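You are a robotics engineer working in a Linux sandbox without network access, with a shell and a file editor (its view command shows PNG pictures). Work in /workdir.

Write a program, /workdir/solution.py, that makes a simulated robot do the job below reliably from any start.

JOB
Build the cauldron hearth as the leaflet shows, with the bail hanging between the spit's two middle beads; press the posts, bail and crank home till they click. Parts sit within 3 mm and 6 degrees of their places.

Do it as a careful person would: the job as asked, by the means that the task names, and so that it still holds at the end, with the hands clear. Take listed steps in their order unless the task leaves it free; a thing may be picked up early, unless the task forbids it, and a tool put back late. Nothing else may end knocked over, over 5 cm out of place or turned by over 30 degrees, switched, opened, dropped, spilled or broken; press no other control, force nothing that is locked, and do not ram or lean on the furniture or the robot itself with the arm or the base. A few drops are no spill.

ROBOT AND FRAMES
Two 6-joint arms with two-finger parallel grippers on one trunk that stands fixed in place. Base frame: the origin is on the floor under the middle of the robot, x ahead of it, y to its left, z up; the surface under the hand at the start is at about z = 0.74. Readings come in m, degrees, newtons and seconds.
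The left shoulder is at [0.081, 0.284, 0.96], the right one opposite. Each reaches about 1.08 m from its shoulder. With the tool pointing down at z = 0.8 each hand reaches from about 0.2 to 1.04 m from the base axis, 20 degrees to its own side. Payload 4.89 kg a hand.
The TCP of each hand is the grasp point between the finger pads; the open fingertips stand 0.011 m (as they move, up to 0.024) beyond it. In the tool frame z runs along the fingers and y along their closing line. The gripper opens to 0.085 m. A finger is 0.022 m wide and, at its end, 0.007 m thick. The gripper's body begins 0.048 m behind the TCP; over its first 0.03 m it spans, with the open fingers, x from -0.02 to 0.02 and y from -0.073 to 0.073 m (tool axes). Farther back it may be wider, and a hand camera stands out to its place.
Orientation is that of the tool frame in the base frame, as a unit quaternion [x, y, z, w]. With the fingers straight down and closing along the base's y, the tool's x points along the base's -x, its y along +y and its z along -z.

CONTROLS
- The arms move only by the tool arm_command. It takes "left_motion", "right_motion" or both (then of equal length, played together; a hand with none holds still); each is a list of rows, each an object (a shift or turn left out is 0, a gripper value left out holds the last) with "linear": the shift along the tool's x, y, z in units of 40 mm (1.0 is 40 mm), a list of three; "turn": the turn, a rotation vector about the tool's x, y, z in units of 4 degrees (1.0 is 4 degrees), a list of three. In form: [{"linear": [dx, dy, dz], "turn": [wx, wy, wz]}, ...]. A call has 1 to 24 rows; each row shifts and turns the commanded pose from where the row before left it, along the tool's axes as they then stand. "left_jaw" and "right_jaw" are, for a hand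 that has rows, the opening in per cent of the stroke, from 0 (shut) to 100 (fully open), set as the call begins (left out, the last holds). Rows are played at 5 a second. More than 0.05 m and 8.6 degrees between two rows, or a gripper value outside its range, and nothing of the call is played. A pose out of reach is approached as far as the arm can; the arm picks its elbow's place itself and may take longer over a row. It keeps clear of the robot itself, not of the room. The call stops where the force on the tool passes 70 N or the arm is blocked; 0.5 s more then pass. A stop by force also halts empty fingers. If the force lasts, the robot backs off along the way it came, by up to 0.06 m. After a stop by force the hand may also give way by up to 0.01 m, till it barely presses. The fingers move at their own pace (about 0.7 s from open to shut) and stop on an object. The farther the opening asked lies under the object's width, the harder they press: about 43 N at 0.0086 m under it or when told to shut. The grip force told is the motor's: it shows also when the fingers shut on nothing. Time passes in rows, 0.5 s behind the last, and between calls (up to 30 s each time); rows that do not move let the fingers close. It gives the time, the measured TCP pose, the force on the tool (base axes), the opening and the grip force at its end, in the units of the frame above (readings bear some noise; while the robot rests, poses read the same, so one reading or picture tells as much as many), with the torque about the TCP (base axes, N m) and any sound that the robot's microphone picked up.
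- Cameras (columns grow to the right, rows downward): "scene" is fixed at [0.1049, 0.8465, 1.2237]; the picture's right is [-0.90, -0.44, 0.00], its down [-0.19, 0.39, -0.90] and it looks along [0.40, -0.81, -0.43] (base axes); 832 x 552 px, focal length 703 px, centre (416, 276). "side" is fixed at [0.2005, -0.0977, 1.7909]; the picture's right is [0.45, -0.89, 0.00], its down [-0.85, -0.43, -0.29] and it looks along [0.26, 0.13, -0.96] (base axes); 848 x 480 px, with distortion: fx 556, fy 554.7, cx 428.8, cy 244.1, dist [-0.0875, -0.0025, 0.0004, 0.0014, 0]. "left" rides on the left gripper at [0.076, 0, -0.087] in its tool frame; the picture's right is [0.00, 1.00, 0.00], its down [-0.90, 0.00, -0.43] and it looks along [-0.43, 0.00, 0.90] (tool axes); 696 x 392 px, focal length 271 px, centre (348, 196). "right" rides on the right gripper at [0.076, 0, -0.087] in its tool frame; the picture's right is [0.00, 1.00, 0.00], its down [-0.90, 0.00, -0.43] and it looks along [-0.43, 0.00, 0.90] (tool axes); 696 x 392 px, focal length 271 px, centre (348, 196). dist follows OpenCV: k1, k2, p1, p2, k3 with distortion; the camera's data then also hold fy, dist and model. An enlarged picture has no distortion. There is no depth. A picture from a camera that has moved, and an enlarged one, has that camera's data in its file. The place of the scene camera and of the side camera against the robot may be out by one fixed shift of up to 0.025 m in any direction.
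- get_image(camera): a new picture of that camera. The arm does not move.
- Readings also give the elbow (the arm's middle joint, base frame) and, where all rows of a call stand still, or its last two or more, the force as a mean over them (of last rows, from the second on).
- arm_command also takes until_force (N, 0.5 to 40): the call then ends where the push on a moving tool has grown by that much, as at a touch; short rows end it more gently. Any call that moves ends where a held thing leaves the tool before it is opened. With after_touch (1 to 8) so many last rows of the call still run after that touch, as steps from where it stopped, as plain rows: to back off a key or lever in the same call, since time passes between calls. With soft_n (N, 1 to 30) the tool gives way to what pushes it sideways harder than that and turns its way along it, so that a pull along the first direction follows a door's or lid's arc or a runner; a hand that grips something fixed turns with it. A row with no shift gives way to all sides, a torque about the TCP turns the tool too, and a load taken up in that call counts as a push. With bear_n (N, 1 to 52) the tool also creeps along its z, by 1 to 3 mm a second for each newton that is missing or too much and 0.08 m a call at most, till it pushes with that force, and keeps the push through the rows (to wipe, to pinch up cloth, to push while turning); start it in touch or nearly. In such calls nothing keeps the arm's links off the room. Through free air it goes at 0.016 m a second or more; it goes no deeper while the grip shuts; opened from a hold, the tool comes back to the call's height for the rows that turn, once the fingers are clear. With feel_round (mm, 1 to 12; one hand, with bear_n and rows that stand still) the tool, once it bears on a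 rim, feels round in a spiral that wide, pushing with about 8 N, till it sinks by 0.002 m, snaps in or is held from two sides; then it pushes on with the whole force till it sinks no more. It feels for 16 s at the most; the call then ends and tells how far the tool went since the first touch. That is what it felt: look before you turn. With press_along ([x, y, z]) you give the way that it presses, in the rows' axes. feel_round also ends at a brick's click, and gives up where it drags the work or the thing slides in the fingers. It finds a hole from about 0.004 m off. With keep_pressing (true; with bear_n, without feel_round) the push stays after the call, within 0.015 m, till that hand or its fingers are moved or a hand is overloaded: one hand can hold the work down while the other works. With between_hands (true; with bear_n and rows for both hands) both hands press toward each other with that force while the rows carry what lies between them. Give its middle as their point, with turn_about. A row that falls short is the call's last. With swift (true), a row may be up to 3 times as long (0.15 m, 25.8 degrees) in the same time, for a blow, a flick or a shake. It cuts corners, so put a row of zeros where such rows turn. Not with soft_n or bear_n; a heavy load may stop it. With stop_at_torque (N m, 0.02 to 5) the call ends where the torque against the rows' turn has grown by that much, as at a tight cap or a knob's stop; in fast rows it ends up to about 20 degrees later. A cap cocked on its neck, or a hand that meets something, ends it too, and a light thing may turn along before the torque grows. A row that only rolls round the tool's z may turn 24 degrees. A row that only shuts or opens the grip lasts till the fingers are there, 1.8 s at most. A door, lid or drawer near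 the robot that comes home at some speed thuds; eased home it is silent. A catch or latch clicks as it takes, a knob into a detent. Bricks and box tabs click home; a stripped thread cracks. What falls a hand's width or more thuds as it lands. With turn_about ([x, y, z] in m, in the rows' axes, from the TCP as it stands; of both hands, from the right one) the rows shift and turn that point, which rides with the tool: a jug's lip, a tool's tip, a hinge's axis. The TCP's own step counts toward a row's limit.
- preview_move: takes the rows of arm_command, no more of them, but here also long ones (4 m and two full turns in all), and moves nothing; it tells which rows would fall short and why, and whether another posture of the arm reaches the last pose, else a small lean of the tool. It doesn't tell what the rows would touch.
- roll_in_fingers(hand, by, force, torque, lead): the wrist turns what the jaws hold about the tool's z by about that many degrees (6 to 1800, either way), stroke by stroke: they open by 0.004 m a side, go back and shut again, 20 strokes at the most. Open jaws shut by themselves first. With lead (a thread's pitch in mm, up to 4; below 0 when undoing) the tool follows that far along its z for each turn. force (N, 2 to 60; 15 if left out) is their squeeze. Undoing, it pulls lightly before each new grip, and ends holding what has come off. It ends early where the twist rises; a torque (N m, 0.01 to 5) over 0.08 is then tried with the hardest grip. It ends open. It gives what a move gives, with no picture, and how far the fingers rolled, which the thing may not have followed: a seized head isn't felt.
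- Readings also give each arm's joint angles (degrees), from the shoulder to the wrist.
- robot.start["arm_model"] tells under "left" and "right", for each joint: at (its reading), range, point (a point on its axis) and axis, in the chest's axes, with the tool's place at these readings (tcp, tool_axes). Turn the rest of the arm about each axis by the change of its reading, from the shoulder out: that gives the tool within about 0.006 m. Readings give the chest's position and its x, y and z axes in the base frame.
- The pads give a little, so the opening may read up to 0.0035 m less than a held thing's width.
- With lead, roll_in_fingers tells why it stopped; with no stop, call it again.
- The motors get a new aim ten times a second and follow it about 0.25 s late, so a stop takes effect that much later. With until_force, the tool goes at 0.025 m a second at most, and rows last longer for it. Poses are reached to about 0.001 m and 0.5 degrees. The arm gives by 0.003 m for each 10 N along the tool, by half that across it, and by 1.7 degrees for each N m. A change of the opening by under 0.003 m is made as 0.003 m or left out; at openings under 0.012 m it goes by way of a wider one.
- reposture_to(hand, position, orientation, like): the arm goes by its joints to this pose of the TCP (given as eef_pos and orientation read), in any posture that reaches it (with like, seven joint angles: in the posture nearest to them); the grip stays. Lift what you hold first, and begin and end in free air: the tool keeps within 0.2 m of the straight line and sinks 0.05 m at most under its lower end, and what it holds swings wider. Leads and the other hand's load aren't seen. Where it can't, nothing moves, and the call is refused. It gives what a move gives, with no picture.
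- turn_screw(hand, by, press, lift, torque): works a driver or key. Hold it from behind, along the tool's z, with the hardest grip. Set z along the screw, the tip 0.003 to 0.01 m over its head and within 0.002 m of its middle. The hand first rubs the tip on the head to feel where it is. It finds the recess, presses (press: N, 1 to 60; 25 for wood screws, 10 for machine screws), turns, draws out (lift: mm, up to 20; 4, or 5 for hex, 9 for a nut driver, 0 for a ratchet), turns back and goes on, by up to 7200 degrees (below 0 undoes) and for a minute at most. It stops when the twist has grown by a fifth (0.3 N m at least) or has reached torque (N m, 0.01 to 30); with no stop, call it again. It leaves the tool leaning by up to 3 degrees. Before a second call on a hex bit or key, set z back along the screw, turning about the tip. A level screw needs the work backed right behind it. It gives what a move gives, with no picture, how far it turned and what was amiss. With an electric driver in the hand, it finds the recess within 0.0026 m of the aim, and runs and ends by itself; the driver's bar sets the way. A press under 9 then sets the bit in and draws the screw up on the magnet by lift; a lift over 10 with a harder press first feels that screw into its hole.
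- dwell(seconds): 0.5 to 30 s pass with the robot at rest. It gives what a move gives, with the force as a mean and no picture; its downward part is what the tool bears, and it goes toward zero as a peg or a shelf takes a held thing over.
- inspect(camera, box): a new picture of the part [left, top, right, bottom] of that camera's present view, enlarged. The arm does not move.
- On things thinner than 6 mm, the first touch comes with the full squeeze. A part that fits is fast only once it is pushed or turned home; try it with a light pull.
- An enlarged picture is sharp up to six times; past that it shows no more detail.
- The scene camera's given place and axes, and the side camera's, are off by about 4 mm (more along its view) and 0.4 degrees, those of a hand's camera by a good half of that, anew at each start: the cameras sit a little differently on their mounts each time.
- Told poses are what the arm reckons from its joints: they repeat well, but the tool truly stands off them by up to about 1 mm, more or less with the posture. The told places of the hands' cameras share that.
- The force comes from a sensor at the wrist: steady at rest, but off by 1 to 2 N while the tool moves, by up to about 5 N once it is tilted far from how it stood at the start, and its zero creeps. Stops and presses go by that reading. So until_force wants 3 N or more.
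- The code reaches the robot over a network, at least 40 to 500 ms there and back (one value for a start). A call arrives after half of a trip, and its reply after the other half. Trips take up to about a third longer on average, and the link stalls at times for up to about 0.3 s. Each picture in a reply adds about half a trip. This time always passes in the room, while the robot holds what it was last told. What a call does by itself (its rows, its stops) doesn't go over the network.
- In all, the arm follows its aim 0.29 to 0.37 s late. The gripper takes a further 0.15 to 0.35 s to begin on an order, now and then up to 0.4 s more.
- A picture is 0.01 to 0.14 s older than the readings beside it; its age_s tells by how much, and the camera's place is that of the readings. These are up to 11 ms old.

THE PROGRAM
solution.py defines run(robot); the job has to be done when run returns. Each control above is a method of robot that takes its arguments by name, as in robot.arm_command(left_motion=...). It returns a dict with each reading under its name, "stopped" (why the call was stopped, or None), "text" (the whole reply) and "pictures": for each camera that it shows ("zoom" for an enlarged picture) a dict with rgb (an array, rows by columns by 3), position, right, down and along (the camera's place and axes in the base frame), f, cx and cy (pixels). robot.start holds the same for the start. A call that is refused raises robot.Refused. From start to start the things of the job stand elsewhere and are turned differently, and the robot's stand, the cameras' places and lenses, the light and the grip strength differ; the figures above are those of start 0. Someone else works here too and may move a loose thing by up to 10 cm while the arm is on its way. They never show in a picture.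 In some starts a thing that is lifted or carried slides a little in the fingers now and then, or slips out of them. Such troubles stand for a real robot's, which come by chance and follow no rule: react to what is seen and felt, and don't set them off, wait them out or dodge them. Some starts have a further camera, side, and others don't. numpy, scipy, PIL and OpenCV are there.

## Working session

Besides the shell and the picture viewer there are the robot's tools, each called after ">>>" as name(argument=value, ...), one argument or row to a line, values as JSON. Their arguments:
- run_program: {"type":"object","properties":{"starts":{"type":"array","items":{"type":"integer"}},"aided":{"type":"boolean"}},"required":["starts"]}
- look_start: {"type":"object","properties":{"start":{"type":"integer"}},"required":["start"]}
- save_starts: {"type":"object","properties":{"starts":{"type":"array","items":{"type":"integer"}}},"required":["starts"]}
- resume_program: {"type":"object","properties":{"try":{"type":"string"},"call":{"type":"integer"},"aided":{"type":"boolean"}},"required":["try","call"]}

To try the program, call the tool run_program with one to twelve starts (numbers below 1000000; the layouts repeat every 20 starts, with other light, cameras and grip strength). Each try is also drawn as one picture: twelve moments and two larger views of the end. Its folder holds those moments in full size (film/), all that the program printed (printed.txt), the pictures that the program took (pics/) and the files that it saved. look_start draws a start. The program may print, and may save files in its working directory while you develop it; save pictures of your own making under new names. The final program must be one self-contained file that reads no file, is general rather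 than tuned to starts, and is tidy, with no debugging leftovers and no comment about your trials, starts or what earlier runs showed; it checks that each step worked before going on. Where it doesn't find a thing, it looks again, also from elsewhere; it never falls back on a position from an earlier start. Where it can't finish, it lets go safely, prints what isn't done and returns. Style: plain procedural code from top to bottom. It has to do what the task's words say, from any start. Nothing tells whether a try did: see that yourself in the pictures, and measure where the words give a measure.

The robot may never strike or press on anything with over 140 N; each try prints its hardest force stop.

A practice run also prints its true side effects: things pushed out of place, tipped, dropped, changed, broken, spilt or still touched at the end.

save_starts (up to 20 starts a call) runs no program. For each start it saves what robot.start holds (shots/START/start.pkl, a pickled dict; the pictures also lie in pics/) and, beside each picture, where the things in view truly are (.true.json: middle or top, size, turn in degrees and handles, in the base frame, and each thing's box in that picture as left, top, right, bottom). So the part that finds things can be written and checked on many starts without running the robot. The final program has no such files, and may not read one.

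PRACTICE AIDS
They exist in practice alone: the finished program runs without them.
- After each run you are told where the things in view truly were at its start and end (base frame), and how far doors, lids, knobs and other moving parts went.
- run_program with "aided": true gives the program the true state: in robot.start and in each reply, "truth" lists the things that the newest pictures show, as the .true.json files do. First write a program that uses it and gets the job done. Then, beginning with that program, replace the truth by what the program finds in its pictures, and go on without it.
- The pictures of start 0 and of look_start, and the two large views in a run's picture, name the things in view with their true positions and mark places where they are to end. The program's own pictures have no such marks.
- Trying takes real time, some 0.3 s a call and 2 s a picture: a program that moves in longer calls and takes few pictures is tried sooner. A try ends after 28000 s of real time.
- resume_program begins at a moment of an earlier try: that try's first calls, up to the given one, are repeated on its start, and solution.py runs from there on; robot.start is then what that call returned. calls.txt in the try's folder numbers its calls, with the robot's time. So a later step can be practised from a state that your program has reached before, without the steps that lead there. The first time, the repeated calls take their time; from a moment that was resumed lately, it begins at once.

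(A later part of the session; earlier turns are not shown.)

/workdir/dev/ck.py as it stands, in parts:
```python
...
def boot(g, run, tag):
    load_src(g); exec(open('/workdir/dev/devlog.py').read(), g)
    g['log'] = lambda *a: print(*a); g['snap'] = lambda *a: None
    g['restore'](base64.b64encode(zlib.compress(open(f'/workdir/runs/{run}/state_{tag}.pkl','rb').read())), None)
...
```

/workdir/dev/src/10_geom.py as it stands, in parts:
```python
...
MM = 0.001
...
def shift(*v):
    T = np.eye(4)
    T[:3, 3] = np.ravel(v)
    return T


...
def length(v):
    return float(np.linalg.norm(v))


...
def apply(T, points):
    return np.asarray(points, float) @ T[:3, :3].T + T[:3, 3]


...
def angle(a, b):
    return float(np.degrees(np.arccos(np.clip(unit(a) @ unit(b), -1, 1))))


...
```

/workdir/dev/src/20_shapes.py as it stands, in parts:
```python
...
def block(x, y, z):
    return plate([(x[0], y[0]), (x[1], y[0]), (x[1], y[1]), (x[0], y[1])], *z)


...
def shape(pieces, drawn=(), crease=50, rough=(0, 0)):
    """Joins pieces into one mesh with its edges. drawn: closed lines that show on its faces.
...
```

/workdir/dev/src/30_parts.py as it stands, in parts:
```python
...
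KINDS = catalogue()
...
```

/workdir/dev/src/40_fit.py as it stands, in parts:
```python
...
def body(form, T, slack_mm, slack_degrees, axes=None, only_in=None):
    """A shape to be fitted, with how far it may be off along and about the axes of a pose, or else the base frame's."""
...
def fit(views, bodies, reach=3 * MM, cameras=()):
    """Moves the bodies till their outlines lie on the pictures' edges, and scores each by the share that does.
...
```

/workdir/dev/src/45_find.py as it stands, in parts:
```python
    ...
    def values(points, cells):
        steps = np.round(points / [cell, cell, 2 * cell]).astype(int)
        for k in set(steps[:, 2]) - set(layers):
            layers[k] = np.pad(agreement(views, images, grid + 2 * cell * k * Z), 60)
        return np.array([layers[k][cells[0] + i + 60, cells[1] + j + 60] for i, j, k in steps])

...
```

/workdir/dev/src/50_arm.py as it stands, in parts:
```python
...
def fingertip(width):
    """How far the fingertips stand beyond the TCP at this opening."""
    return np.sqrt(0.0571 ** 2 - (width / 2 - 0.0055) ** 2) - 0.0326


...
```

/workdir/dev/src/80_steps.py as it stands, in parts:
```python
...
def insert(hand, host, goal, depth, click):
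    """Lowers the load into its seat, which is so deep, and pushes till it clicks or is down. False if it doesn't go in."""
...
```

View /tmp/a.png

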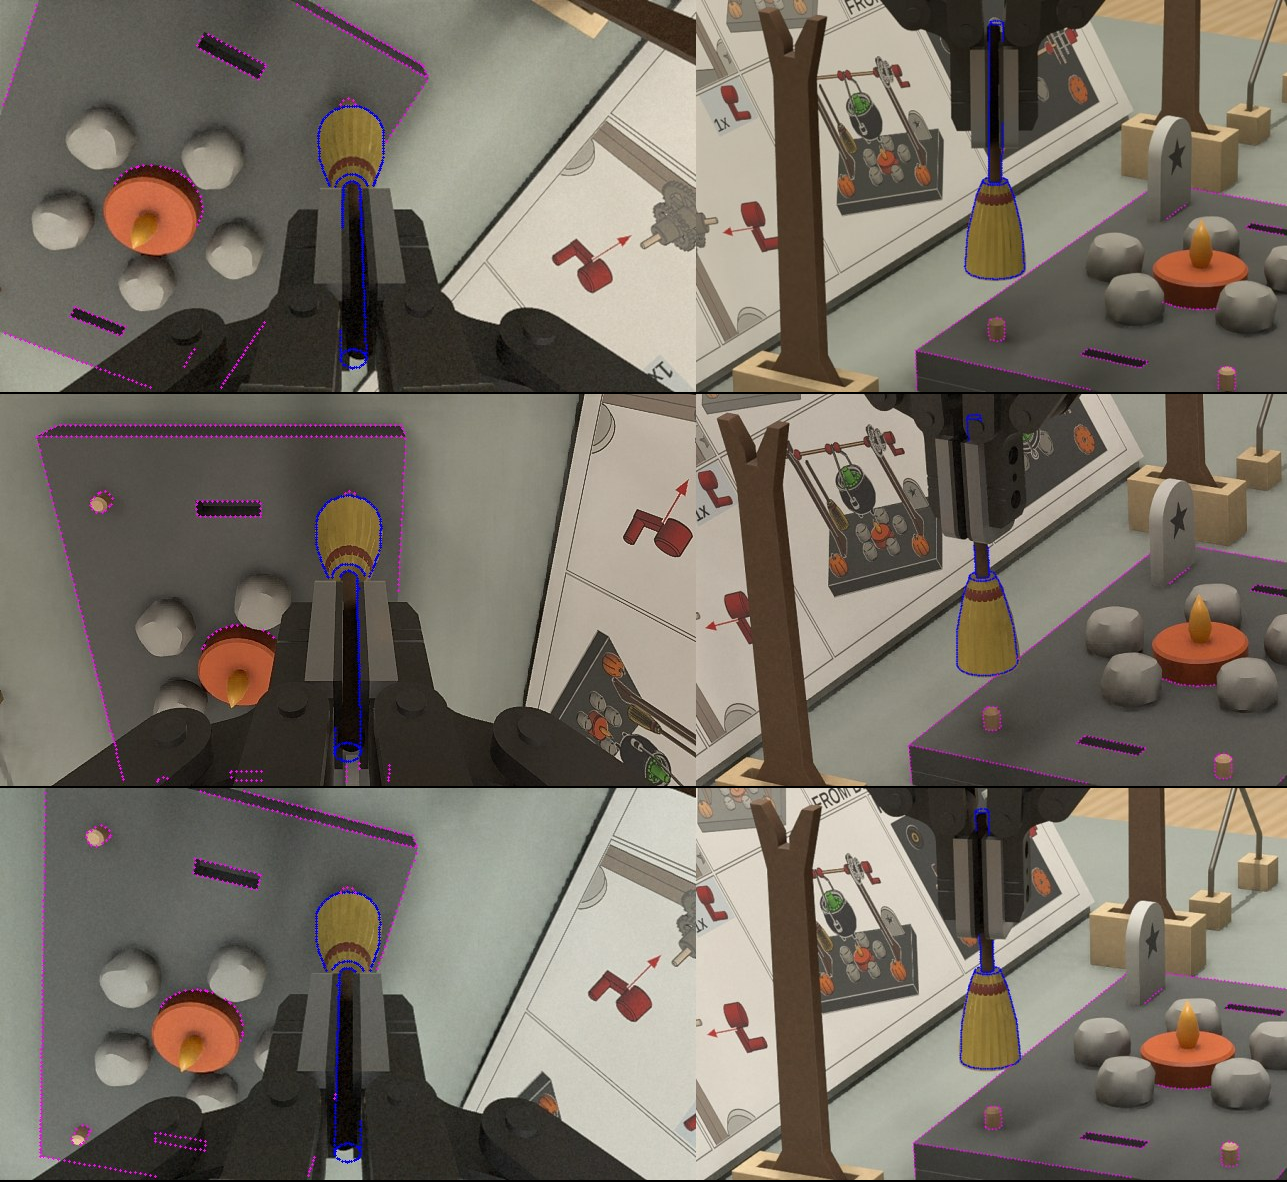

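```bash
cd /workdir; export OMP_NUM_THREADS=1 OPENBLAS_NUM_THREADS=1; cat > dev/t17.py <<'E'
import sys,time; sys.path.insert(0,'/workdir/dev')
from ck import *
boot(globals(),'031_start47','s17')
def gap(width):
    tip=fingertip(width)/MM
    return shape([block((-11,11),(-width/2/MM-1,width/2/MM+1),(tip-62,tip-1))])
def load(f):
    d=pickle.load(open(f,'rb'))
    for v in d['views']:
        lab=cv2.cvtColor(v['rgb'].astype(np.float32)/255,cv2.COLOR_RGB2Lab); v['lab']=cv2.GaussianBlur(lab,(0,0),0.8)*np.float32([1,1.5,1.5])
    return d
if __name__=='__main__':
 for name in ('broom','post','headstone','spit','bail'):
  e=KINDS[name].get('bare',KINDS[name]); out=[]
  for f in sorted(glob.glob(f'/workdir/runs/03[01]_start*/*measure_{name}.pkl'))[::1 if name=='broom' else 3]+(glob.glob('/workdir/runs/031_start32/05[56]_measure_post.pkl') if name=='post' else []):
    if '031_start31' in f: continue
    d=load(f); h=min(d['hands'].values(),key=lambda h:length(h['pose'][:3,3]-apply(d['poses'][0],e['middle'])))
    pads=h['pose']@shift(0,0,fingertip(h['width'])-6*MM); r=[]
    for scr in ([],[(gap(h['width']),h['pose'])]):
        form=dict(e['form'],rough=np.array([0.45,4])*MM) if scr and name=='broom' else e['form']
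        b=body(form,d['poses'][0],[2,.4,2],[2,6,3],pads); fit([dict(v,screens=v['screens']+scr) for v in d['views']],[b],2*MM); r.append(b)
    out.append([max(r[0]['scores'],default=0),max(r[1]['scores'],default=0),length((r[0]['pose']-r[1]['pose'])[:3,3])/MM,angle(r[0]['pose'][:3,2],r[1]['pose'][:3,2])])
  out=np.array(out); o=out[out[:,0].argsort()]
  print(name,len(out),'median',np.median(out,0),'max',out.max(0)); print(o[:5].T.round(2), 'lowest new',np.sort(out[:,1])[:5])
E
python3 dev/t17.py
```

```text
broom 50 median [0.571 0.797 0.391 0.617] max [0.655 0.939 1.167 1.821]
[[0.43 0.48 0.48 0.48 0.49]
 [0.24 0.72 0.82 0.77 0.69]
 [0.46 0.47 0.19 0.4  0.21]
 [1.05 0.61 0.65 0.86 0.63]] lowest new [0.241 0.646 0.694 0.695 0.701]
post 35 median [0.77  0.888 0.125 0.102] max [0.861 0.937 1.241 1.095]
[[0.34 0.46 0.46 0.7  0.73]
 [0.2  0.47 0.47 0.85 0.84]
 [0.16 1.24 1.24 0.13 0.07]
 [0.09 0.48 0.48 0.08 0.1 ]] lowest new [0.201 0.465 0.465 0.79  0.827]
headstone 17 median [0.941 0.986 0.075 0.308] max [0.979 0.992 0.806 1.311]
[[0.89 0.9  0.93 0.93 0.93]
 [0.98 0.99 0.94 0.99 0.97]
 [0.11 0.08 0.13 0.07 0.06]
 [0.19 0.33 1.31 0.3  0.55]] lowest new [0.944 0.97  0.973 0.975 0.978]
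spit 22 median [0.907 0.945 0.017 0.025] max [0.971 0.975 0.143 0.215]
[[0.84 0.85 0.86 0.86 0.88]
 [0.86 0.94 0.97 0.97 0.9 ]
 [0.14 0.03 0.01 0.02 0.1 ]
 [0.08 0.01 0.03 0.   0.21]] lowest new [0.861 0.896 0.906 0.924 0.927]
bail 15 median [0.865 0.909 0.085 0.236] max [0.952 0.949 0.262 0.583]
[[0.78 0.82 0.83 0.83 0.85]
 [0.89 0.89 0.91 0.91 0.91]
 [0.18 0.12 0.06 0.12 0.07]
 [0.58 0.33 0.26 0.38 0.24]] lowest new [0.875 0.876 0.887 0.889 0.891]
```

```bash
cd /workdir/dev; wc -l src/*; cat mk; ls /workdir/runs | tail -5
```

```text
    71 src/10_geom.py
   109 src/20_shapes.py
   105 src/30_parts.py
   184 src/40_fit.py
   327 src/45_find.py
   222 src/50_arm.py
   248 src/60_plan.py
   168 src/70_survey.py
   376 src/80_steps.py
   260 src/85_spit.py
    80 src/90_main.py
  2150 total
#!/bin/bash
cd /workdir/dev; cat src/*.py devlog.py "$@" > ../solution.py; python3 -c "import ast;ast.parse(open('/workdir/solution.py').read())" && python3 -m pyflakes ../solution.py 2>/dev/null; wc -l ../solution.py
031_start35
031_start37
031_start38
031_start43
031_start47
```

```bash
cd /workdir/dev; cat src/80_steps*
```

```text
# ---------------------------------------------------------------- taking a thing and putting it down

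LUMPS = ('stone', 'pumpkin')
GEARS = ('big gear', 'little gear')
# Tilts in degrees from which these fall back upright.
TIPPING = {'light': (24, 44), 'stone': (20, 38), 'pumpkin': (18, 34), 'plug': (18, 34),
           'big gear': (30, 56, 73), 'little gear': (30, 52, 63)}


def step_aside(hand):
    """Moves the empty hand a little, for a picture from another side. False if there is no room."""
    boxes, around = hand_boxes(hand['width'], 0), obstacles()
    for up, aside in ((15, 45), (15, -45), (50, 45), (50, -45), (60, 0)):
        T = at(0, 0, up) @ hand['pose'] @ at(0, aside)
        if joints_for(hand, T) is not None and all(min(clearance(P, boxes, around)) > 0.01 for P in line(hand, T)):
            sweep(hand, line(hand, T, 0.03))
            return True
    return False


def two_views(hand, thing):
    """Close pictures of a thing from where the hand is and from a little aside."""
    views = [look(hand['name'], cloud_of(thing), 0.012)]
    return views + [look(hand['name'], cloud_of(thing), 0.012)] if step_aside(hand) else views


def free_places(thing, up, rise=6 * MM):
    """Poses of a thing with this direction up, a little over the spots where the mat has most room."""
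    grid = apply(ROOM['mat']['pose'], plan_grid((-0.21, -0.31), (0.04, 0.32), 0.02).reshape(-1, 3))
    taken = np.r_[obstacles(family(thing)).data, cloud_of(ROOM['base'])]
    room = np.minimum(cKDTree(taken[:, :2]).query(grid[:, :2])[0] - thing['kind']['radius'], 0.07)
    merit = room - 0.06 * np.linalg.norm((grid - middle_of(thing))[:, :2], axis=1)
    rest, places = resting(thing['kind'].get('bare', thing['kind']), up), []
    for _ in range(3):
        spot = grid[merit.argmax()]
        outward = heading((spot - middle_of(ROOM['base'])) * Y) - heading(rest[:3, 2])
        ways = range(-30, 31, 15) if 80 < angle(up, Z) < 160 else range(0, 360, 30)
        places += [shift(spot + rise * Z) @ turn(Z, outward + a) @ rest for a in ways]
        merit[np.linalg.norm(grid - spot, axis=1) < 0.1] -= 0.1
    return places


def ready(thing):
    """Whether a thing can be taken as it lies. Those whose tilt doesn't show in the fingers have to stand level."""
    return thing['name'] not in LUMPS + GEARS or angle(thing['pose'][:3, 2], Z) < 4


def plan_for(thing, goals, hands):
    """A grip that reaches one of the goals or, failing that, one that puts the thing down in a handier way."""
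    plan, pose, entry = ready(thing) and plan_grip(thing, goals, hands), thing['pose'], thing['kind'].get('bare', thing['kind'])
    free = [hand for hand in HANDS.values() if not hand['load']]
    ups = [entry['rests'][0], *(turn(Y, a)[:3, :3] @ Z for a in TIPPING.get(thing['name'], ())), *entry['rests'][1:]]

    def handy(place):
        move_thing(thing, laid(entry, place))
        direct = ready(thing) and plan_grip(thing, goals, hands, np.inf)
        move_thing(thing, pose)
        return direct

    for up in () if plan else ups:
        places = free_places(thing, up)
        if not plan and plan_grip(thing, places, free, np.inf):
            places = [place for place in places if handy(place)]
            plan = places and plan_grip(thing, places, free)
    for up in sorted(ups, key=lambda up: abs(angle(up, Z) - angle(pose[2, :3], Z)) < 20):
        plan = plan or plan_grip(thing, free_places(thing, up), free)
    if not plan:
        raise Trouble(f'there is no grip for the {thing["name"]}')
    return plan


def approach(thing, plan):
    """Brings the open hand to where it can go straight in to this grip."""
    T = plan['pose']
    tips = apply(T, [0, 0, fingertip(plan['width'])])
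    height = max(0.045, cloud_of(*family(thing))[:, 2].max() - tips[2] + 0.025)
    park(other(plan['hand']))
    travel(plan['hand'], shift(way_out(T) * height) @ T, loosened(plan['width'] + 4 * MM))


def reach_in(hand, T, width, pinch):
    """Goes straight in to a grip, and feels for the floor if the fingertips have to be close to it. False if blocked.

    pinch: the fingers come in nearly shut and stay on the floor, for a wire that lies flat.
    """
    near = shift(8 * MM * way_out(T)) @ T
    if touch(hand, near, 8, 5 * MM):
        return False
    sweep(hand, [near], width + 3.5 * MM if pinch else None)
    if touch(hand, T, 8, 3 * MM):
        return False
    check_place(hand, T)
    if clearance(T, hand_boxes(width, 0)[:1], obstacles())[1] < 1.4 * MM:
        touch(hand, at(0, 0, -5) @ T, 3, MM)
        log('floor', tw(T, hand['pose']), hand['force'])
        if not pinch:
            sweep(hand, [at(0, 0, 0.4) @ hand['aim'] @ shift(0, 0, fingertip(hand['width']) - fingertip(width))])
    return True


def grip(thing, plan):
    """Goes in to a grip, shuts the fingers and lifts. False if the fingers do not come round the thing."""
    hand, T, above = plan['hand'], plan['pose'], plan['hand']['aim']
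    log('grip', thing['name'], hand['name'], 'cost', round(plan['cost'], 2), 'tilt', round(angle(T[:3, 2], -Z)), T[:3, 3], 'in part', plan['tool'][:3, 2], plan['width'])
    pinch = thing['name'] == 'bail' and plan['width'] > 0.01
    if reach_in(hand, T, plan['width'], pinch):
        set_jaw(hand, plan['width'] - 3 * MM if pinch else 0)
        log('closed', hand['width'], hand['squeeze'], hand['force'], twist_between(T, hand['pose'])[:3] / MM)
        if abs(hand['width'] - plan['width']) < min(2 * MM + MM * pinch, 0.4 * plan['width']) and hand['squeeze'] > 3:
            offset = shift((inv(hand['pose']) @ T)[:3, 3] * [1, 0, 1])
            hand.update(load=thing, grip=offset @ inv(plan['tool']), gripping=hand['width'], sag=0.03,
                        origin=(thing['kind'], T @ inv(plan['tool'])))
            thing.update(kind=thing['kind'].get('bare', thing['kind']), on=None)
            carry(hand, way_off(hand))
            return True
        set_jaw(hand, loosened(plan['width'] + 4 * MM))
    log('MISSED', thing['name'])
    sweep(hand, line(hand, above))
    return False


def take(thing, goals, hands):
    """Grips a thing so that it can be put at one of the goals, and lifts it. Gives the hand that holds it."""
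    misses = 0
    for _ in range(7):
        for hand in hands:
            if hand['load'] is thing:
                return hand
        plan = plan_for(thing, goals, hands)
        hand, direct = plan['hand'], plan['goals'] is goals
        approach(thing, plan)
        views = [] if thing['on'] else two_views(hand, thing)
        if views and not refit(thing, screen(views, *family(thing))):
            STATE['close views'] = views
            raise Trouble(f'the {thing["name"]} is not where it was')
        plan = (ready(thing) or not direct) and plan_grip(thing, plan['goals'], [hand])
        if plan:
            approach(thing, plan)
            if not grip(thing, plan):
                misses += 1
            elif not direct:
                put_down(hand, plan['goals'])
        if misses > 1:
            break
    raise Trouble(f'the {thing["name"]} cannot be gripped')


def carry(hand, poses):
    sweep(hand, poses)
    check_load(hand)


def slipped(hand):
    return hand['width'] < 0.5 * hand['gripping'] or hand['squeeze'] < 3


def check_load(hand):
    move_thing(hand['load'], hand['pose'] @ hand['grip'])
    if slipped(hand):
        raise Trouble(f'the {hand["load"]["name"]} has slipped out')


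def choose(hand, poses):
    """The number of the pose at which the load is best let go."""
    k = best_goal(hand, poses, hand['grip'], hand['width'], obstacles(carried(hand)), 3)[1]
    if k is None:
        raise Trouble(f'the {hand["load"]["name"]} is not held in a way that lets it be put in its place')
    return k


def let_go(hand, host, pose, away):
    move_thing(hand['load'], pose)
    hand['load']['on'], hand['load'] = host, None
    set_jaw(hand, loosened(hand['gripping']))
    sweep(hand, line(hand, shift(away) @ hand['aim']))


def put_down(hand, places):
    place = places[choose(hand, places)]
    T = place @ inv(hand['grip'])
    log('put down', hand['load']['name'], place[:3, 3], 'tilt', round(angle(place[:3, 2], Z)), 'tool', round(angle(T[:3, 2], -Z)))
    travel(hand, at(0, 0, 18) @ T)
    room = clearance(T, hand_boxes(hand['width'], 0), obstacles())[1]
    touch(hand, shift(-min(room, 0.02) * Z) @ T, 3, 3 * MM)
    log('  let go at', tw(T, hand['pose']), round(room / MM, 1))
    check_load(hand)
    for part in carried(hand):
        part['on'] = None
    let_go(hand, None, laid(hand['load']['kind'], place), 0.04 * way_out(T))


def set_aside(hand):
    """Puts the load down on the mat, in a way that it can lie or else just as it is held."""
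    thing = hand['load']
    drop = cloud_of(thing)[:, 2].min() - cloud_of(*carried(hand))[:, 2].min()
    for up, rise in [(up, 0.004) for up in thing['kind']['rests']] + [(thing['pose'][2, :3], 0.015)]:
        places = free_places(thing, up, drop + rise)
        if best_goal(hand, places, hand['grip'], hand['width'], obstacles(carried(hand)))[1] is not None:
            break
    put_down(hand, places)


# ---------------------------------------------------------------- bringing a thing to its place

def compare(views, thing, slack, hosts, tag, changes=()):
    """Fits a thing and its hosts to a picture from the scene camera, which comes first, and to those from a hand.

    changes: shifts and turns of the thing to try unless it fits very well.
    Gives the thing's pose, or None if it is not there, and the first host's.
    """
    views = screen(views, thing, *hosts)
    form, host = joined(hosts), hosts[0]
    trials = []

    def best_with(guesses, reach, handicap=0.02):
        for part_pose, host_pose in guesses:
            part = body(thing['kind']['form'], part_pose, *slack)
            seat, pair = body(form, host_pose, [2, 2, 0.8], [0.4, 0.4, 3]), views[1:] + [dict(views[0])]
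            fit(pair, [part, seat], reach * MM, [(pair[-1:], 1.5, 0.02)])
            trials.append((part['score'] + seat['score'] - handicap, part, seat, pair))
        return max(trials, key=lambda trial: trial[0])[1:]

    part, seat, pair = best_with([(thing['pose'], host['pose'])], 4, 0)
    if min(seat['scores'], default=0) < 0.75:
        part, seat, pair = best_with([(part['pose'], host['pose'])], 1.5, 0)
    if min(part['score'], seat['score']) < 0.6:
        part, seat, pair = best_with([(thing['pose'], host['pose'])], 10)
    if min(part['scores'], default=0) < 0.8:
        part, seat, pair = best_with([(thing['pose'] @ change, seat['pose']) for change in changes], 4, 0.04)
    if host['kind']['symmetry']:
        part, seat, pair = best_with([(part['pose'], host['pose'] @ twin) for twin in host['kind']['twins']], 4)
    if thing['kind']['symmetry']:
        part, seat, pair = best_with([(part['pose'] @ twin, seat['pose']) for twin in thing['kind']['twins']], 3)
    snap(tag + thing['name'], pair, [part, seat])
    log(tag, thing['name'], np.round(part['scores'], 2), np.round(seat['scores'], 2), 'part', tw(thing['pose'], part['pose']), 'host', tw(host['pose'], seat['pose']), [t[1] is part for t in trials].index(True), len(trials))
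    if max(seat['scores'], default=0) < 0.5:
        raise Moved(f'the {host["name"]} is not where it was')
    move_thing(host, nudged(host['pose'], twist_between(host['pose'], seat['pose']) * [1, 1, 0, 0, 0, 1]))
    return part['pose'] if max(part['scores'], default=0) > 0.48 else None, seat['pose']


def measure(hand, hosts, points):
    """Finds how the load sits in the fingers and where its hosts are, as this hand reckons. Gives the first one's pose."""
    check_load(hand)
    thing = hand['load']
    pads = hand['pose'] @ shift(0, 0, fingertip(hand['width']) - 6 * MM)
    lump, gear = thing['name'] in LUMPS, thing['name'] in GEARS
    slack = ([0.05, 0.05, 4], 0.05) if lump else ([2, 2, 0.05], 0.1, thing['pose']) if gear else ([2, 0.4, 2], [2, 6, 3], pads)
    ups = [thing['pose'][2, :3], hand['origin'][1][2, :3]]
    changes = [shift(-up * slide) for up in ups[:1 + (angle(*ups) > 30)]
               for slide in MM * np.array([4, 9, 15, 22, 30, 40]) if slide < thing['kind']['radius']]
    pivot = inv(thing['pose']) @ pads
    changes += [pivot @ turn(Y, a) @ inv(pivot) for a in (8, -8, 16, -16) if not lump and not gear]
    points = np.r_[cloud_of(thing), points]
    part, seat = compare([look('scene', points), look(hand['name'], points)], thing, slack, hosts, 'measure_', changes)
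    if part is None:
        hand['sag'] = 0.07
        raise Trouble(f'the {thing["name"]} is not to be made out in the fingers')
    if not lump or part[2, 3] < thing['pose'][2, 3] - 2.5 * MM:
        hand['grip'] = inv(hand['pose']) @ part
    return seat


def round_about(T):
    return apply(T, MM * np.array(ring(30, 0)))


def line_up(hand, hosts, goal, lead):
    """Brings the load to its goal (a pose in the first host's frame) shifted by lead. Gives the tool's pose for the goal."""
    back = shift(unit(lead) * [0.016, 0.016, 0.03])
    travel(hand, back @ shift(lead) @ hosts[0]['pose'] @ goal @ inv(hand['grip']))
    for k in range(5):
        T = measure(hand, hosts, round_about(hosts[0]['pose'] @ goal)) @ goal @ inv(hand['grip'])
        error = length(twist_between(hand['aim'], shift(lead) @ T)[:3])
        if error > 3 * MM and touch(hand, shift(lead) @ T, 6, 4 * MM):
            log('touched early', tw(T, hand['pose']))
            carry(hand, line(hand, back @ hand['aim']))
            continue
        settle(hand, shift(lead) @ T)
        if k > 0 and error < 1.2 * MM or k > 2:
            return T
    raise Trouble(f'the {hand["load"]["name"]} cannot be lined up with its seat')


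def misplacement(hand, thing, hosts, changes=()):
    """By how much a thing is off the pose that it should have on its hosts (a twist), or None if it is not near that."""
    goal, points = inv(hosts[0]['pose']) @ thing['pose'], np.r_[cloud_of(thing), round_about(thing['pose'])]
    views = [look('scene', points), look(hand['name'], points)]
    part, seat = compare(views, thing, (3, 5), hosts, 'sits_', changes)
    if (part is None or length((part - seat @ goal)[:3, 3]) > 1.5 * MM) and step_aside(hand):
        part, seat = compare(views + [look(hand['name'], points)], thing, (3, 5), hosts, 'sits_', changes)
    log('SITS', thing['name'], None if part is None else tw(seat @ goal, part))
    return None if part is None else twist_between(seat @ goal, part)


def short_of(hand, T, out):
    return (hand['pose'] - T)[:3, 3] @ out


def press_down(hand, thing, newtons):
    """Presses on the top of a thing with the shut fingers."""
    top = apply(thing['pose'], [0, 0, thing['kind']['cloud'][:, 2].max()]) + fingertip(0) * Z
    poses = [frame(top, -Z, side * thing['pose'][:3, 0]) for side in (1, -1)]
    k = best_of(hand, [(T, 0.045 * Z) for T in poses], hand_boxes(0, 0), obstacles(family(thing)))[1]
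    if k is not None:
        travel(hand, at(0, 0, 45) @ poses[k], 0)
        touch(hand, at(0, 0, -8) @ poses[k])
        bear(hand, newtons)
        log('pressed', newtons, tw(poses[k], hand['pose']), hand['force'])
        sweep(hand, line(hand, at(0, 0, 45) @ poses[k]))


def work_in(hand, T, depth, degrees):
    """Leans the load off the rim of its seat, slides its low corner against the seat's wall and rights it there."""
    foot = T @ hand['grip'] @ shift(0, 0, hand['load']['kind']['cloud'][:, 2].min() + depth)
    way = (foot @ turn(Z, degrees))[:3, 0]

    def leaning(offset, lean, rise=0.0):
        tilt = shift(foot[:3, 3]) @ turn(np.cross(Z, way), lean) @ shift(-foot[:3, 3])
        return shift(way * offset * MM + rise * MM * Z) @ tilt @ shift(depth * Z) @ T

    sweep(hand, line(hand, at(0, 0, 2) @ hand['aim']) + [leaning(-1.3, 4, 2.5)])
    touch(hand, leaning(-1.3, 4, -3), 4, MM)
    log('  leaned', tw(T, hand['pose']))
    path = [leaning(x, 4) for x in np.linspace(-1.3, 2.2, 10)] + [leaning(x, a) for x, a in np.linspace((2.2, 4), (0, 0), 9)]
    bear(hand, 5, [shift((hand['aim'] - path[0])[2, 3] * Z) @ P for P in path])


def insert(hand, host, goal, depth, click):
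    """Lowers the load into its seat, which is so deep, and pushes till it clicks or is down. False if it doesn't go in."""
    for degrees in (0, 180, 45, 225) if hand['load']['name'] in LUMPS else (45, 225, 135, 315):
        T = line_up(hand, [host], goal, (depth + 3 * MM) * Z)
        STATE['clicked'] = False
        touch(hand, at(0, 0, -3) @ T)
        log('in', tw(T, hand['pose']), hand['force'])
        check_load(hand)
        if short_of(hand, T, Z) > depth - 2.5 * MM and host is ROOM['base']:
            work_in(hand, T, depth, degrees)
            log('worked', tw(T, hand['pose']), hand['force'], DEV['text'])
        if short_of(hand, T, Z) < depth - 2.5 * MM or STATE['clicked']:
            for newtons in (10, 15, 20):
                if not (STATE['clicked'] if click else short_of(hand, T, Z) < MM):
                    bear(hand, newtons)
                    log('bear', newtons, tw(T, hand['pose']), hand['force'], DEV['text'])
            return True
        carry(hand, line(hand, at(0, 0, 8) @ hand['aim']))
    return False


def nearest_loose(name, point):
    """The thing of this name that a hand holds already, or else the loose one that is nearest to the point."""
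    held = [hand['load'] for hand in HANDS.values() if hand['load'] and hand['load']['name'] == name]
    loose = [thing for thing in THINGS if thing['name'] == name and not thing['on']]
    return min(held or loose, key=lambda thing: length(middle_of(thing) - point))


def fit_in(name, host, goal, depth, click=False):
    """Puts a part down into its seat on the host, so many mm deep, and sees that it sits there."""
    thing = nearest_loose(name, (host['pose'] @ goal)[:3, 3])
    goals = [goal @ spin for spin in alike(name)]
    hand = take(thing, [host['pose'] @ goal for goal in goals], list(HANDS.values()))
    goal = goals[choose(hand, [host['pose'] @ goal for goal in goals])]
    if not insert(hand, host, goal, depth * MM, click):
        raise Trouble(f'the {name} does not go in')
    let_go(hand, host, host['pose'] @ goal, 0.045 * Z)
    for force in (30, 50, 50, None):
        error = misplacement(hand, thing, [host])
        if error is not None and length(error[:3]) < 1.8 * MM and (STATE['clicked'] or not click or force is None):
            return
        if not (force and (name == 'plug' if error is None else length(error[:2]) < 4 * MM)):
            break
        press_down(hand, thing, force)
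    thing['on'] = None
    raise Trouble(f'the {name} does not sit in its place')
```

```bash
cd /workdir/dev; cat src/90_main*; cat src/70_survey*
```

```text
# ---------------------------------------------------------------- the job

TRIES = 6


def get_clear(hand, keep):
    """Takes a hand out of the way. What it still holds is kept or else put down on the mat."""
    play(hand, [hand['aim']])
    thing = hand['load']
    if thing and slipped(hand):
        for part in family(thing):
            part['on'] = None
        thing['kind'], hand['load'] = hand['origin'][0], None
        move_thing(thing, hand['origin'][1])
    elif thing and thing['on']:
        hand['load'] = None
    if not hand['load']:
        set_jaw(hand, min(STROKE, loosened(hand['width'])))
    if hand['pose'][2, 3] < HIGH - 0.04:
        sweep(hand, line(hand, shift(0.04 * (Z if hand['load'] else way_out(hand['aim']))) @ hand['aim'], 0.008))
    if hand['load'] and not keep:
        check_load(hand)
        set_aside(hand)
    park(hand)


def attempt(step, *details):
    """Does a step. After a mishap it clears the hands, looks where everything is and tries again."""
    mishap = None
    for tries in range(TRIES):
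        try:
            if mishap:
                print(f'Trying again, as {mishap}.')
                for hand in HANDS.values():
                    get_clear(hand, tries < 3 and (isinstance(mishap, Moved) or len(carried(hand)) > 1))
                look_round()
            return step(*details)
        except Trouble as trouble:
            log('TROUBLE', trouble, [l.split(', in ')[1] for l in traceback.format_exc().split('\n') if ', in ' in l and 'File' in l])
            mishap = trouble
    raise mishap


def leaflet():
    """The steps in the leaflet's order: what each is called, the function that does it and its arguments."""
    base, cauldron = ROOM['base'], named('cauldron')
    seats = [('light', base, at(0, 0, -5), 5)]
    seats += [('stone', base, at(*peg), 7) for peg in PEGS['stone']]
    seats += [('headstone', base, at(48, -72) @ turn(Z, 90), 9.5)]
    seats += [(name, base, at(*peg), 7) for name in ('broom', 'pumpkin') for peg in PEGS[name]]
    seats += [('post', base, at(0, y), 9.5, True) for y in (72, -72)]
    seats += [('plug', cauldron, PLUG_SEAT, 35.5), ('bail', cauldron, BAIL_SEAT, 6.5, True)]
    places = [('big gear', 76), ('little gear', 87), ('crank', 98, True)]
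    return ([(seat[0], fit_in, *seat) for seat in seats] + [('spit with the cauldron', hang, named('spit'), cauldron)]
            + [(place[0], slide_on, *place) for place in places])


def run(robot):
    robot = Counted(robot)  # DEV
    connect(robot)
    steps = [('the whole hearth',)]
    try:
        survey()
        steps = leaflet()
        checkpoint('survey')
        while steps:
            log('STEP', steps[0][0])
            attempt(*steps[0][1:])
            steps.pop(0)
            checkpoint(f's{18 - len(steps)}')
        print('The hearth is built.')
    except Trouble as trouble:
        print(f'Stopped, as {trouble}. Not done: {", ".join(step[0] for step in steps)}.')
    for hand in HANDS.values() if 'leaflet' in ROOM and 'base' in ROOM else ():
        try:
            get_clear(hand, False)
        except Trouble as trouble:
            print(f'The {hand["name"]} hand is not clear, as {trouble}.')


# ---------------------------------------------------------------- looking round

KIT = {'light': 1, 'pumpkin': 2, 'plug': 1, 'cauldron': 1, 'spit': 1, 'broom': 1, 'post': 2, 'bail': 1, 'big gear': 1,
       'crank': 1, 'headstone': 1, 'little gear': 1, 'stone': 5}
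NOWHERE = shift(0, 0, 5)


def lost():
    return [thing for thing in THINGS if thing['pose'][2, 3] > 2 and not thing['on']]


def screen(views, *excepted):
    """The views with the things that show in them added to their screens."""
    def shown(view):
        return [t for t in beside(THINGS, *excepted) if in_picture(view, project(view, cloud_of(t)[::9])[0]).any()]

    return [dict(view, screens=view['screens'] + solids_of(shown(view) + [ROOM['leaflet']])) for view in views]


def scan(hand, offset):
    """Pictures of the hand's half of the table from high above."""
    views, (rows, columns) = [], CAMERAS[hand['name']]['first']['rgb'].shape[:2]
    height = HIGH + 0.05 * bool(hand['load'])
    for x, y in ((0.68, 0.36), (0.51, 0.36), (0.34, 0.36), (0.34, 0.12), (0.51, 0.12), (0.68, 0.12)):
        sweep(hand, between(hand['pose'], shift(x + offset, (y + offset) * hand['side'], height) @ DOWN))
        views.append(enlarged(hand['name'], [0.19 * columns, 0, 0.81 * columns, 0.62 * rows]))
    sweep(hand, between(hand['pose'], parking(hand)))
    return views


def correct(views):
    """Takes over what a fit found for the camera of these views."""
    views[0]['camera']['correction'] = inv(views[0]['told']) @ views[0]['pose']


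def finger_view(hand):
    """A picture of the open fingers, which tell where the hand's camera truly sits."""
    view = look(hand['name'], apply(hand['pose'], [[0, 0.05, 0], [0, -0.05, 0], [0, 0, -0.02]]))
    form, trials = fingers(hand['width']), []
    for offset in (np.indices((4, 4, 4)).reshape(3, -1).T - 1.5) * [2.5, 2.5, 4]:
        trial = dict(view, pose=view['pose'] @ at(*offset), screens=[])
        item = body(form, hand['pose'], 0.05, 0.02, only_in=trial)
        fit([trial], [item], 3 * MM, [([trial], 3, 0.05)])
        trials.append((trial, item))
    view, item = max(trials, key=lambda trial: trial[1]['score'])
    log('fingers', hand['name'], round(item['score'], 2), (inv(view['told']) @ view['pose'])[:3, 3] / MM)
    correct([view])
    return view, item


def square_on(name, T, views):
    """Fits something that lies level near T. Gives whether it is there."""
    item = body(KINDS[name]['form'], T, [10, 10, 2], [0.05, 0.05, 3])
    fit(views, [item], 12 * MM)
    ROOM.setdefault(name, dict(name=name, kind=KINDS[name], pose=T, on=None))
    if item['score'] > 0.4 or name != 'base':
        move_thing(ROOM[name], item['pose'])
    return item['score'] > 0.4


def find_base(views):
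    points = patch(views, 'slate', ROOM['table'] + 22 * MM)
    return len(points) > 1000 and square_on('base', squared_up(points), views)


def furnish(views):
    """Finds the mat, the leaflet and the base, roughly."""
    mat, paper = patch(views, 'mat', ROOM['table'] + 6 * MM), patch(views, 'white', ROOM['table'] + 10 * MM)
    if min(len(mat), len(paper)) < 1000:
        return False
    T = squared_up(mat)
    T = T @ shift(apply(inv(T), mat)[:, 0].min() + KINDS['mat']['form']['points'][:, 0].max(), 0, 0)
    paper = apply(inv(T), paper)
    square_on('leaflet', T @ shift(np.percentile(paper[:, 0], 0.5), (paper[:, 1].min() + paper[:, 1].max()) / 2, 0), views)
    square_on('mat', T, views)
    return find_base(views)


def calibrate(hand, views, finger):
    """Corrects the hand's camera from its pictures of the fingers and of the base, two of them taken sideways."""
    base = ROOM['base']
    for spin in (75, -75):
        T = raised(base['pose'], 0.99) @ turn(Z, spin) @ at(-20, 0) @ DOWN
        if route(hand, T, hand['width']):
            travel(hand, T)
            views = views + [look(hand['name'], cloud_of(base))]
    park(hand)
    item = body(KINDS['base']['form'], base['pose'], 4, [0.05, 0.05, 2])
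    views = views + [finger[0]]
    fit(views, [item, finger[1]], 3 * MM, [(views, 2, 0.3)])
    correct(views)
    return item['pose']


def calibrate_scene():
    """Corrects the scene camera from its picture of the base and of what stands round it."""
    base = ROOM['base']
    near = [thing for thing in THINGS if length(middle_of(thing) - middle_of(base)) < 0.2]
    view = look('scene', cloud_of(base, *near), 0.03)
    trials = []
    for i, j in np.ndindex(5, 5):
        trial, item = dict(view, pose=view['pose'] @ at(12 * i - 24, 12 * j - 24)), body(KINDS['base']['form'], base['pose'], 0.02, 0.01)
        fit([trial], [item], 10 * MM, [([trial], 12, 0.2)])
        trials.append((item['score'], trial))
    view = max(trials, key=lambda trial: trial[0])[1]
    items = [body(KINDS['base']['form'], base['pose'], 0.02, 0.01)] + [body(form, T, 0.7, 0.5) for form, T in solids_of(near)]
    fit([view], items, 4 * MM, [([view], 10, 0.4)])
    correct([view])
    return items[0]['score']


def find_lost(views, toppled):
    """Looks in these pictures for the things whose place is not known."""
    views = screen(views, *THINGS)
    for entry in {id(thing['kind']): thing['kind'] for thing in lost()}.values():
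        wanted = [thing for thing in lost() if thing['kind'] is entry]
        for thing, T in zip(wanted, find(entry, len(wanted), views, toppled)):
            log('found', thing['name'], T[:3, 3], round(angle(T[:3, 2], Z))) if toppled else None
            move_thing(thing, T)
            if 'holder' in entry:
                ROOM['holders'].append(apply(T, entry['holder']))


def survey():
    """Calibrates the cameras and finds the base and all parts of the kit."""
    ROOM.update(table=0.74, holders=[])
    THINGS[:] = [dict(name=name, kind=KINDS[name], pose=NOWHERE, on=None) for name in KIT for _ in range(KIT[name])]
    hands, views, calibrated = list(HANDS.values()), [[], []], False
    finger = [finger_view(hand) for hand in hands]
    for hand in hands:
        sweep(hand, between(hand['pose'], raised(hand['pose'], HIGH)) + between(raised(hand['pose'], HIGH), parking(hand)))
    for offset in (0, 0.04, -0.03, 0.08):
        for hand, own in zip(hands, views):
            own += scan(hand, offset)
            CAMERAS[hand['name']]['cast'] = colour_cast(own)
        if not calibrated and furnish(sum(views, [])):
            poses = [calibrate(*details) for details in zip(hands, views, finger)]
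            ROOM['base']['pose'], calibrated = nudged(poses[0], twist_between(*poses) / 2), True
            level = ROOM['base']['pose'][2, 3] - 16 * MM
            ROOM['mat']['pose'], ROOM['table'] = raised(ROOM['mat']['pose'], level), level - 6 * MM
        if calibrated:
            find_lost(sum(views, []), offset != 0)
            if not lost():
                return calibrate_scene()
    raise Trouble('not to be seen: ' + ', '.join(thing['name'] for thing in lost()))


def look_round():
    """Checks that the base and the loose things are where they were, and finds those that are not."""
    base, views = ROOM['base'], STATE.pop('close views', [])
    for offset in (0.02, 0.06, -0.02):
        fresh = scan(HANDS['left'], offset) + scan(HANDS['right'], offset)
        views += fresh
        level = base['pose'][2, 3]
        if offset == 0.02:
            if not square_on('base', base['pose'], fresh) and not find_base(fresh):
                raise Trouble('the base is not to be seen')
            move_thing(base, raised(base['pose'], level))
            for thing in beside(THINGS, *lost(), *carried(HANDS['left']), *carried(HANDS['right'])):
                if not thing['on'] and not refit(thing, views):
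                    thing['kind'] = thing['kind'].get('bare', thing['kind'])
                    move_thing(thing, NOWHERE)
        find_lost(views, True)
        if not lost():
            return
    raise Trouble('not to be seen: ' + ', '.join(thing['name'] for thing in lost()))
```

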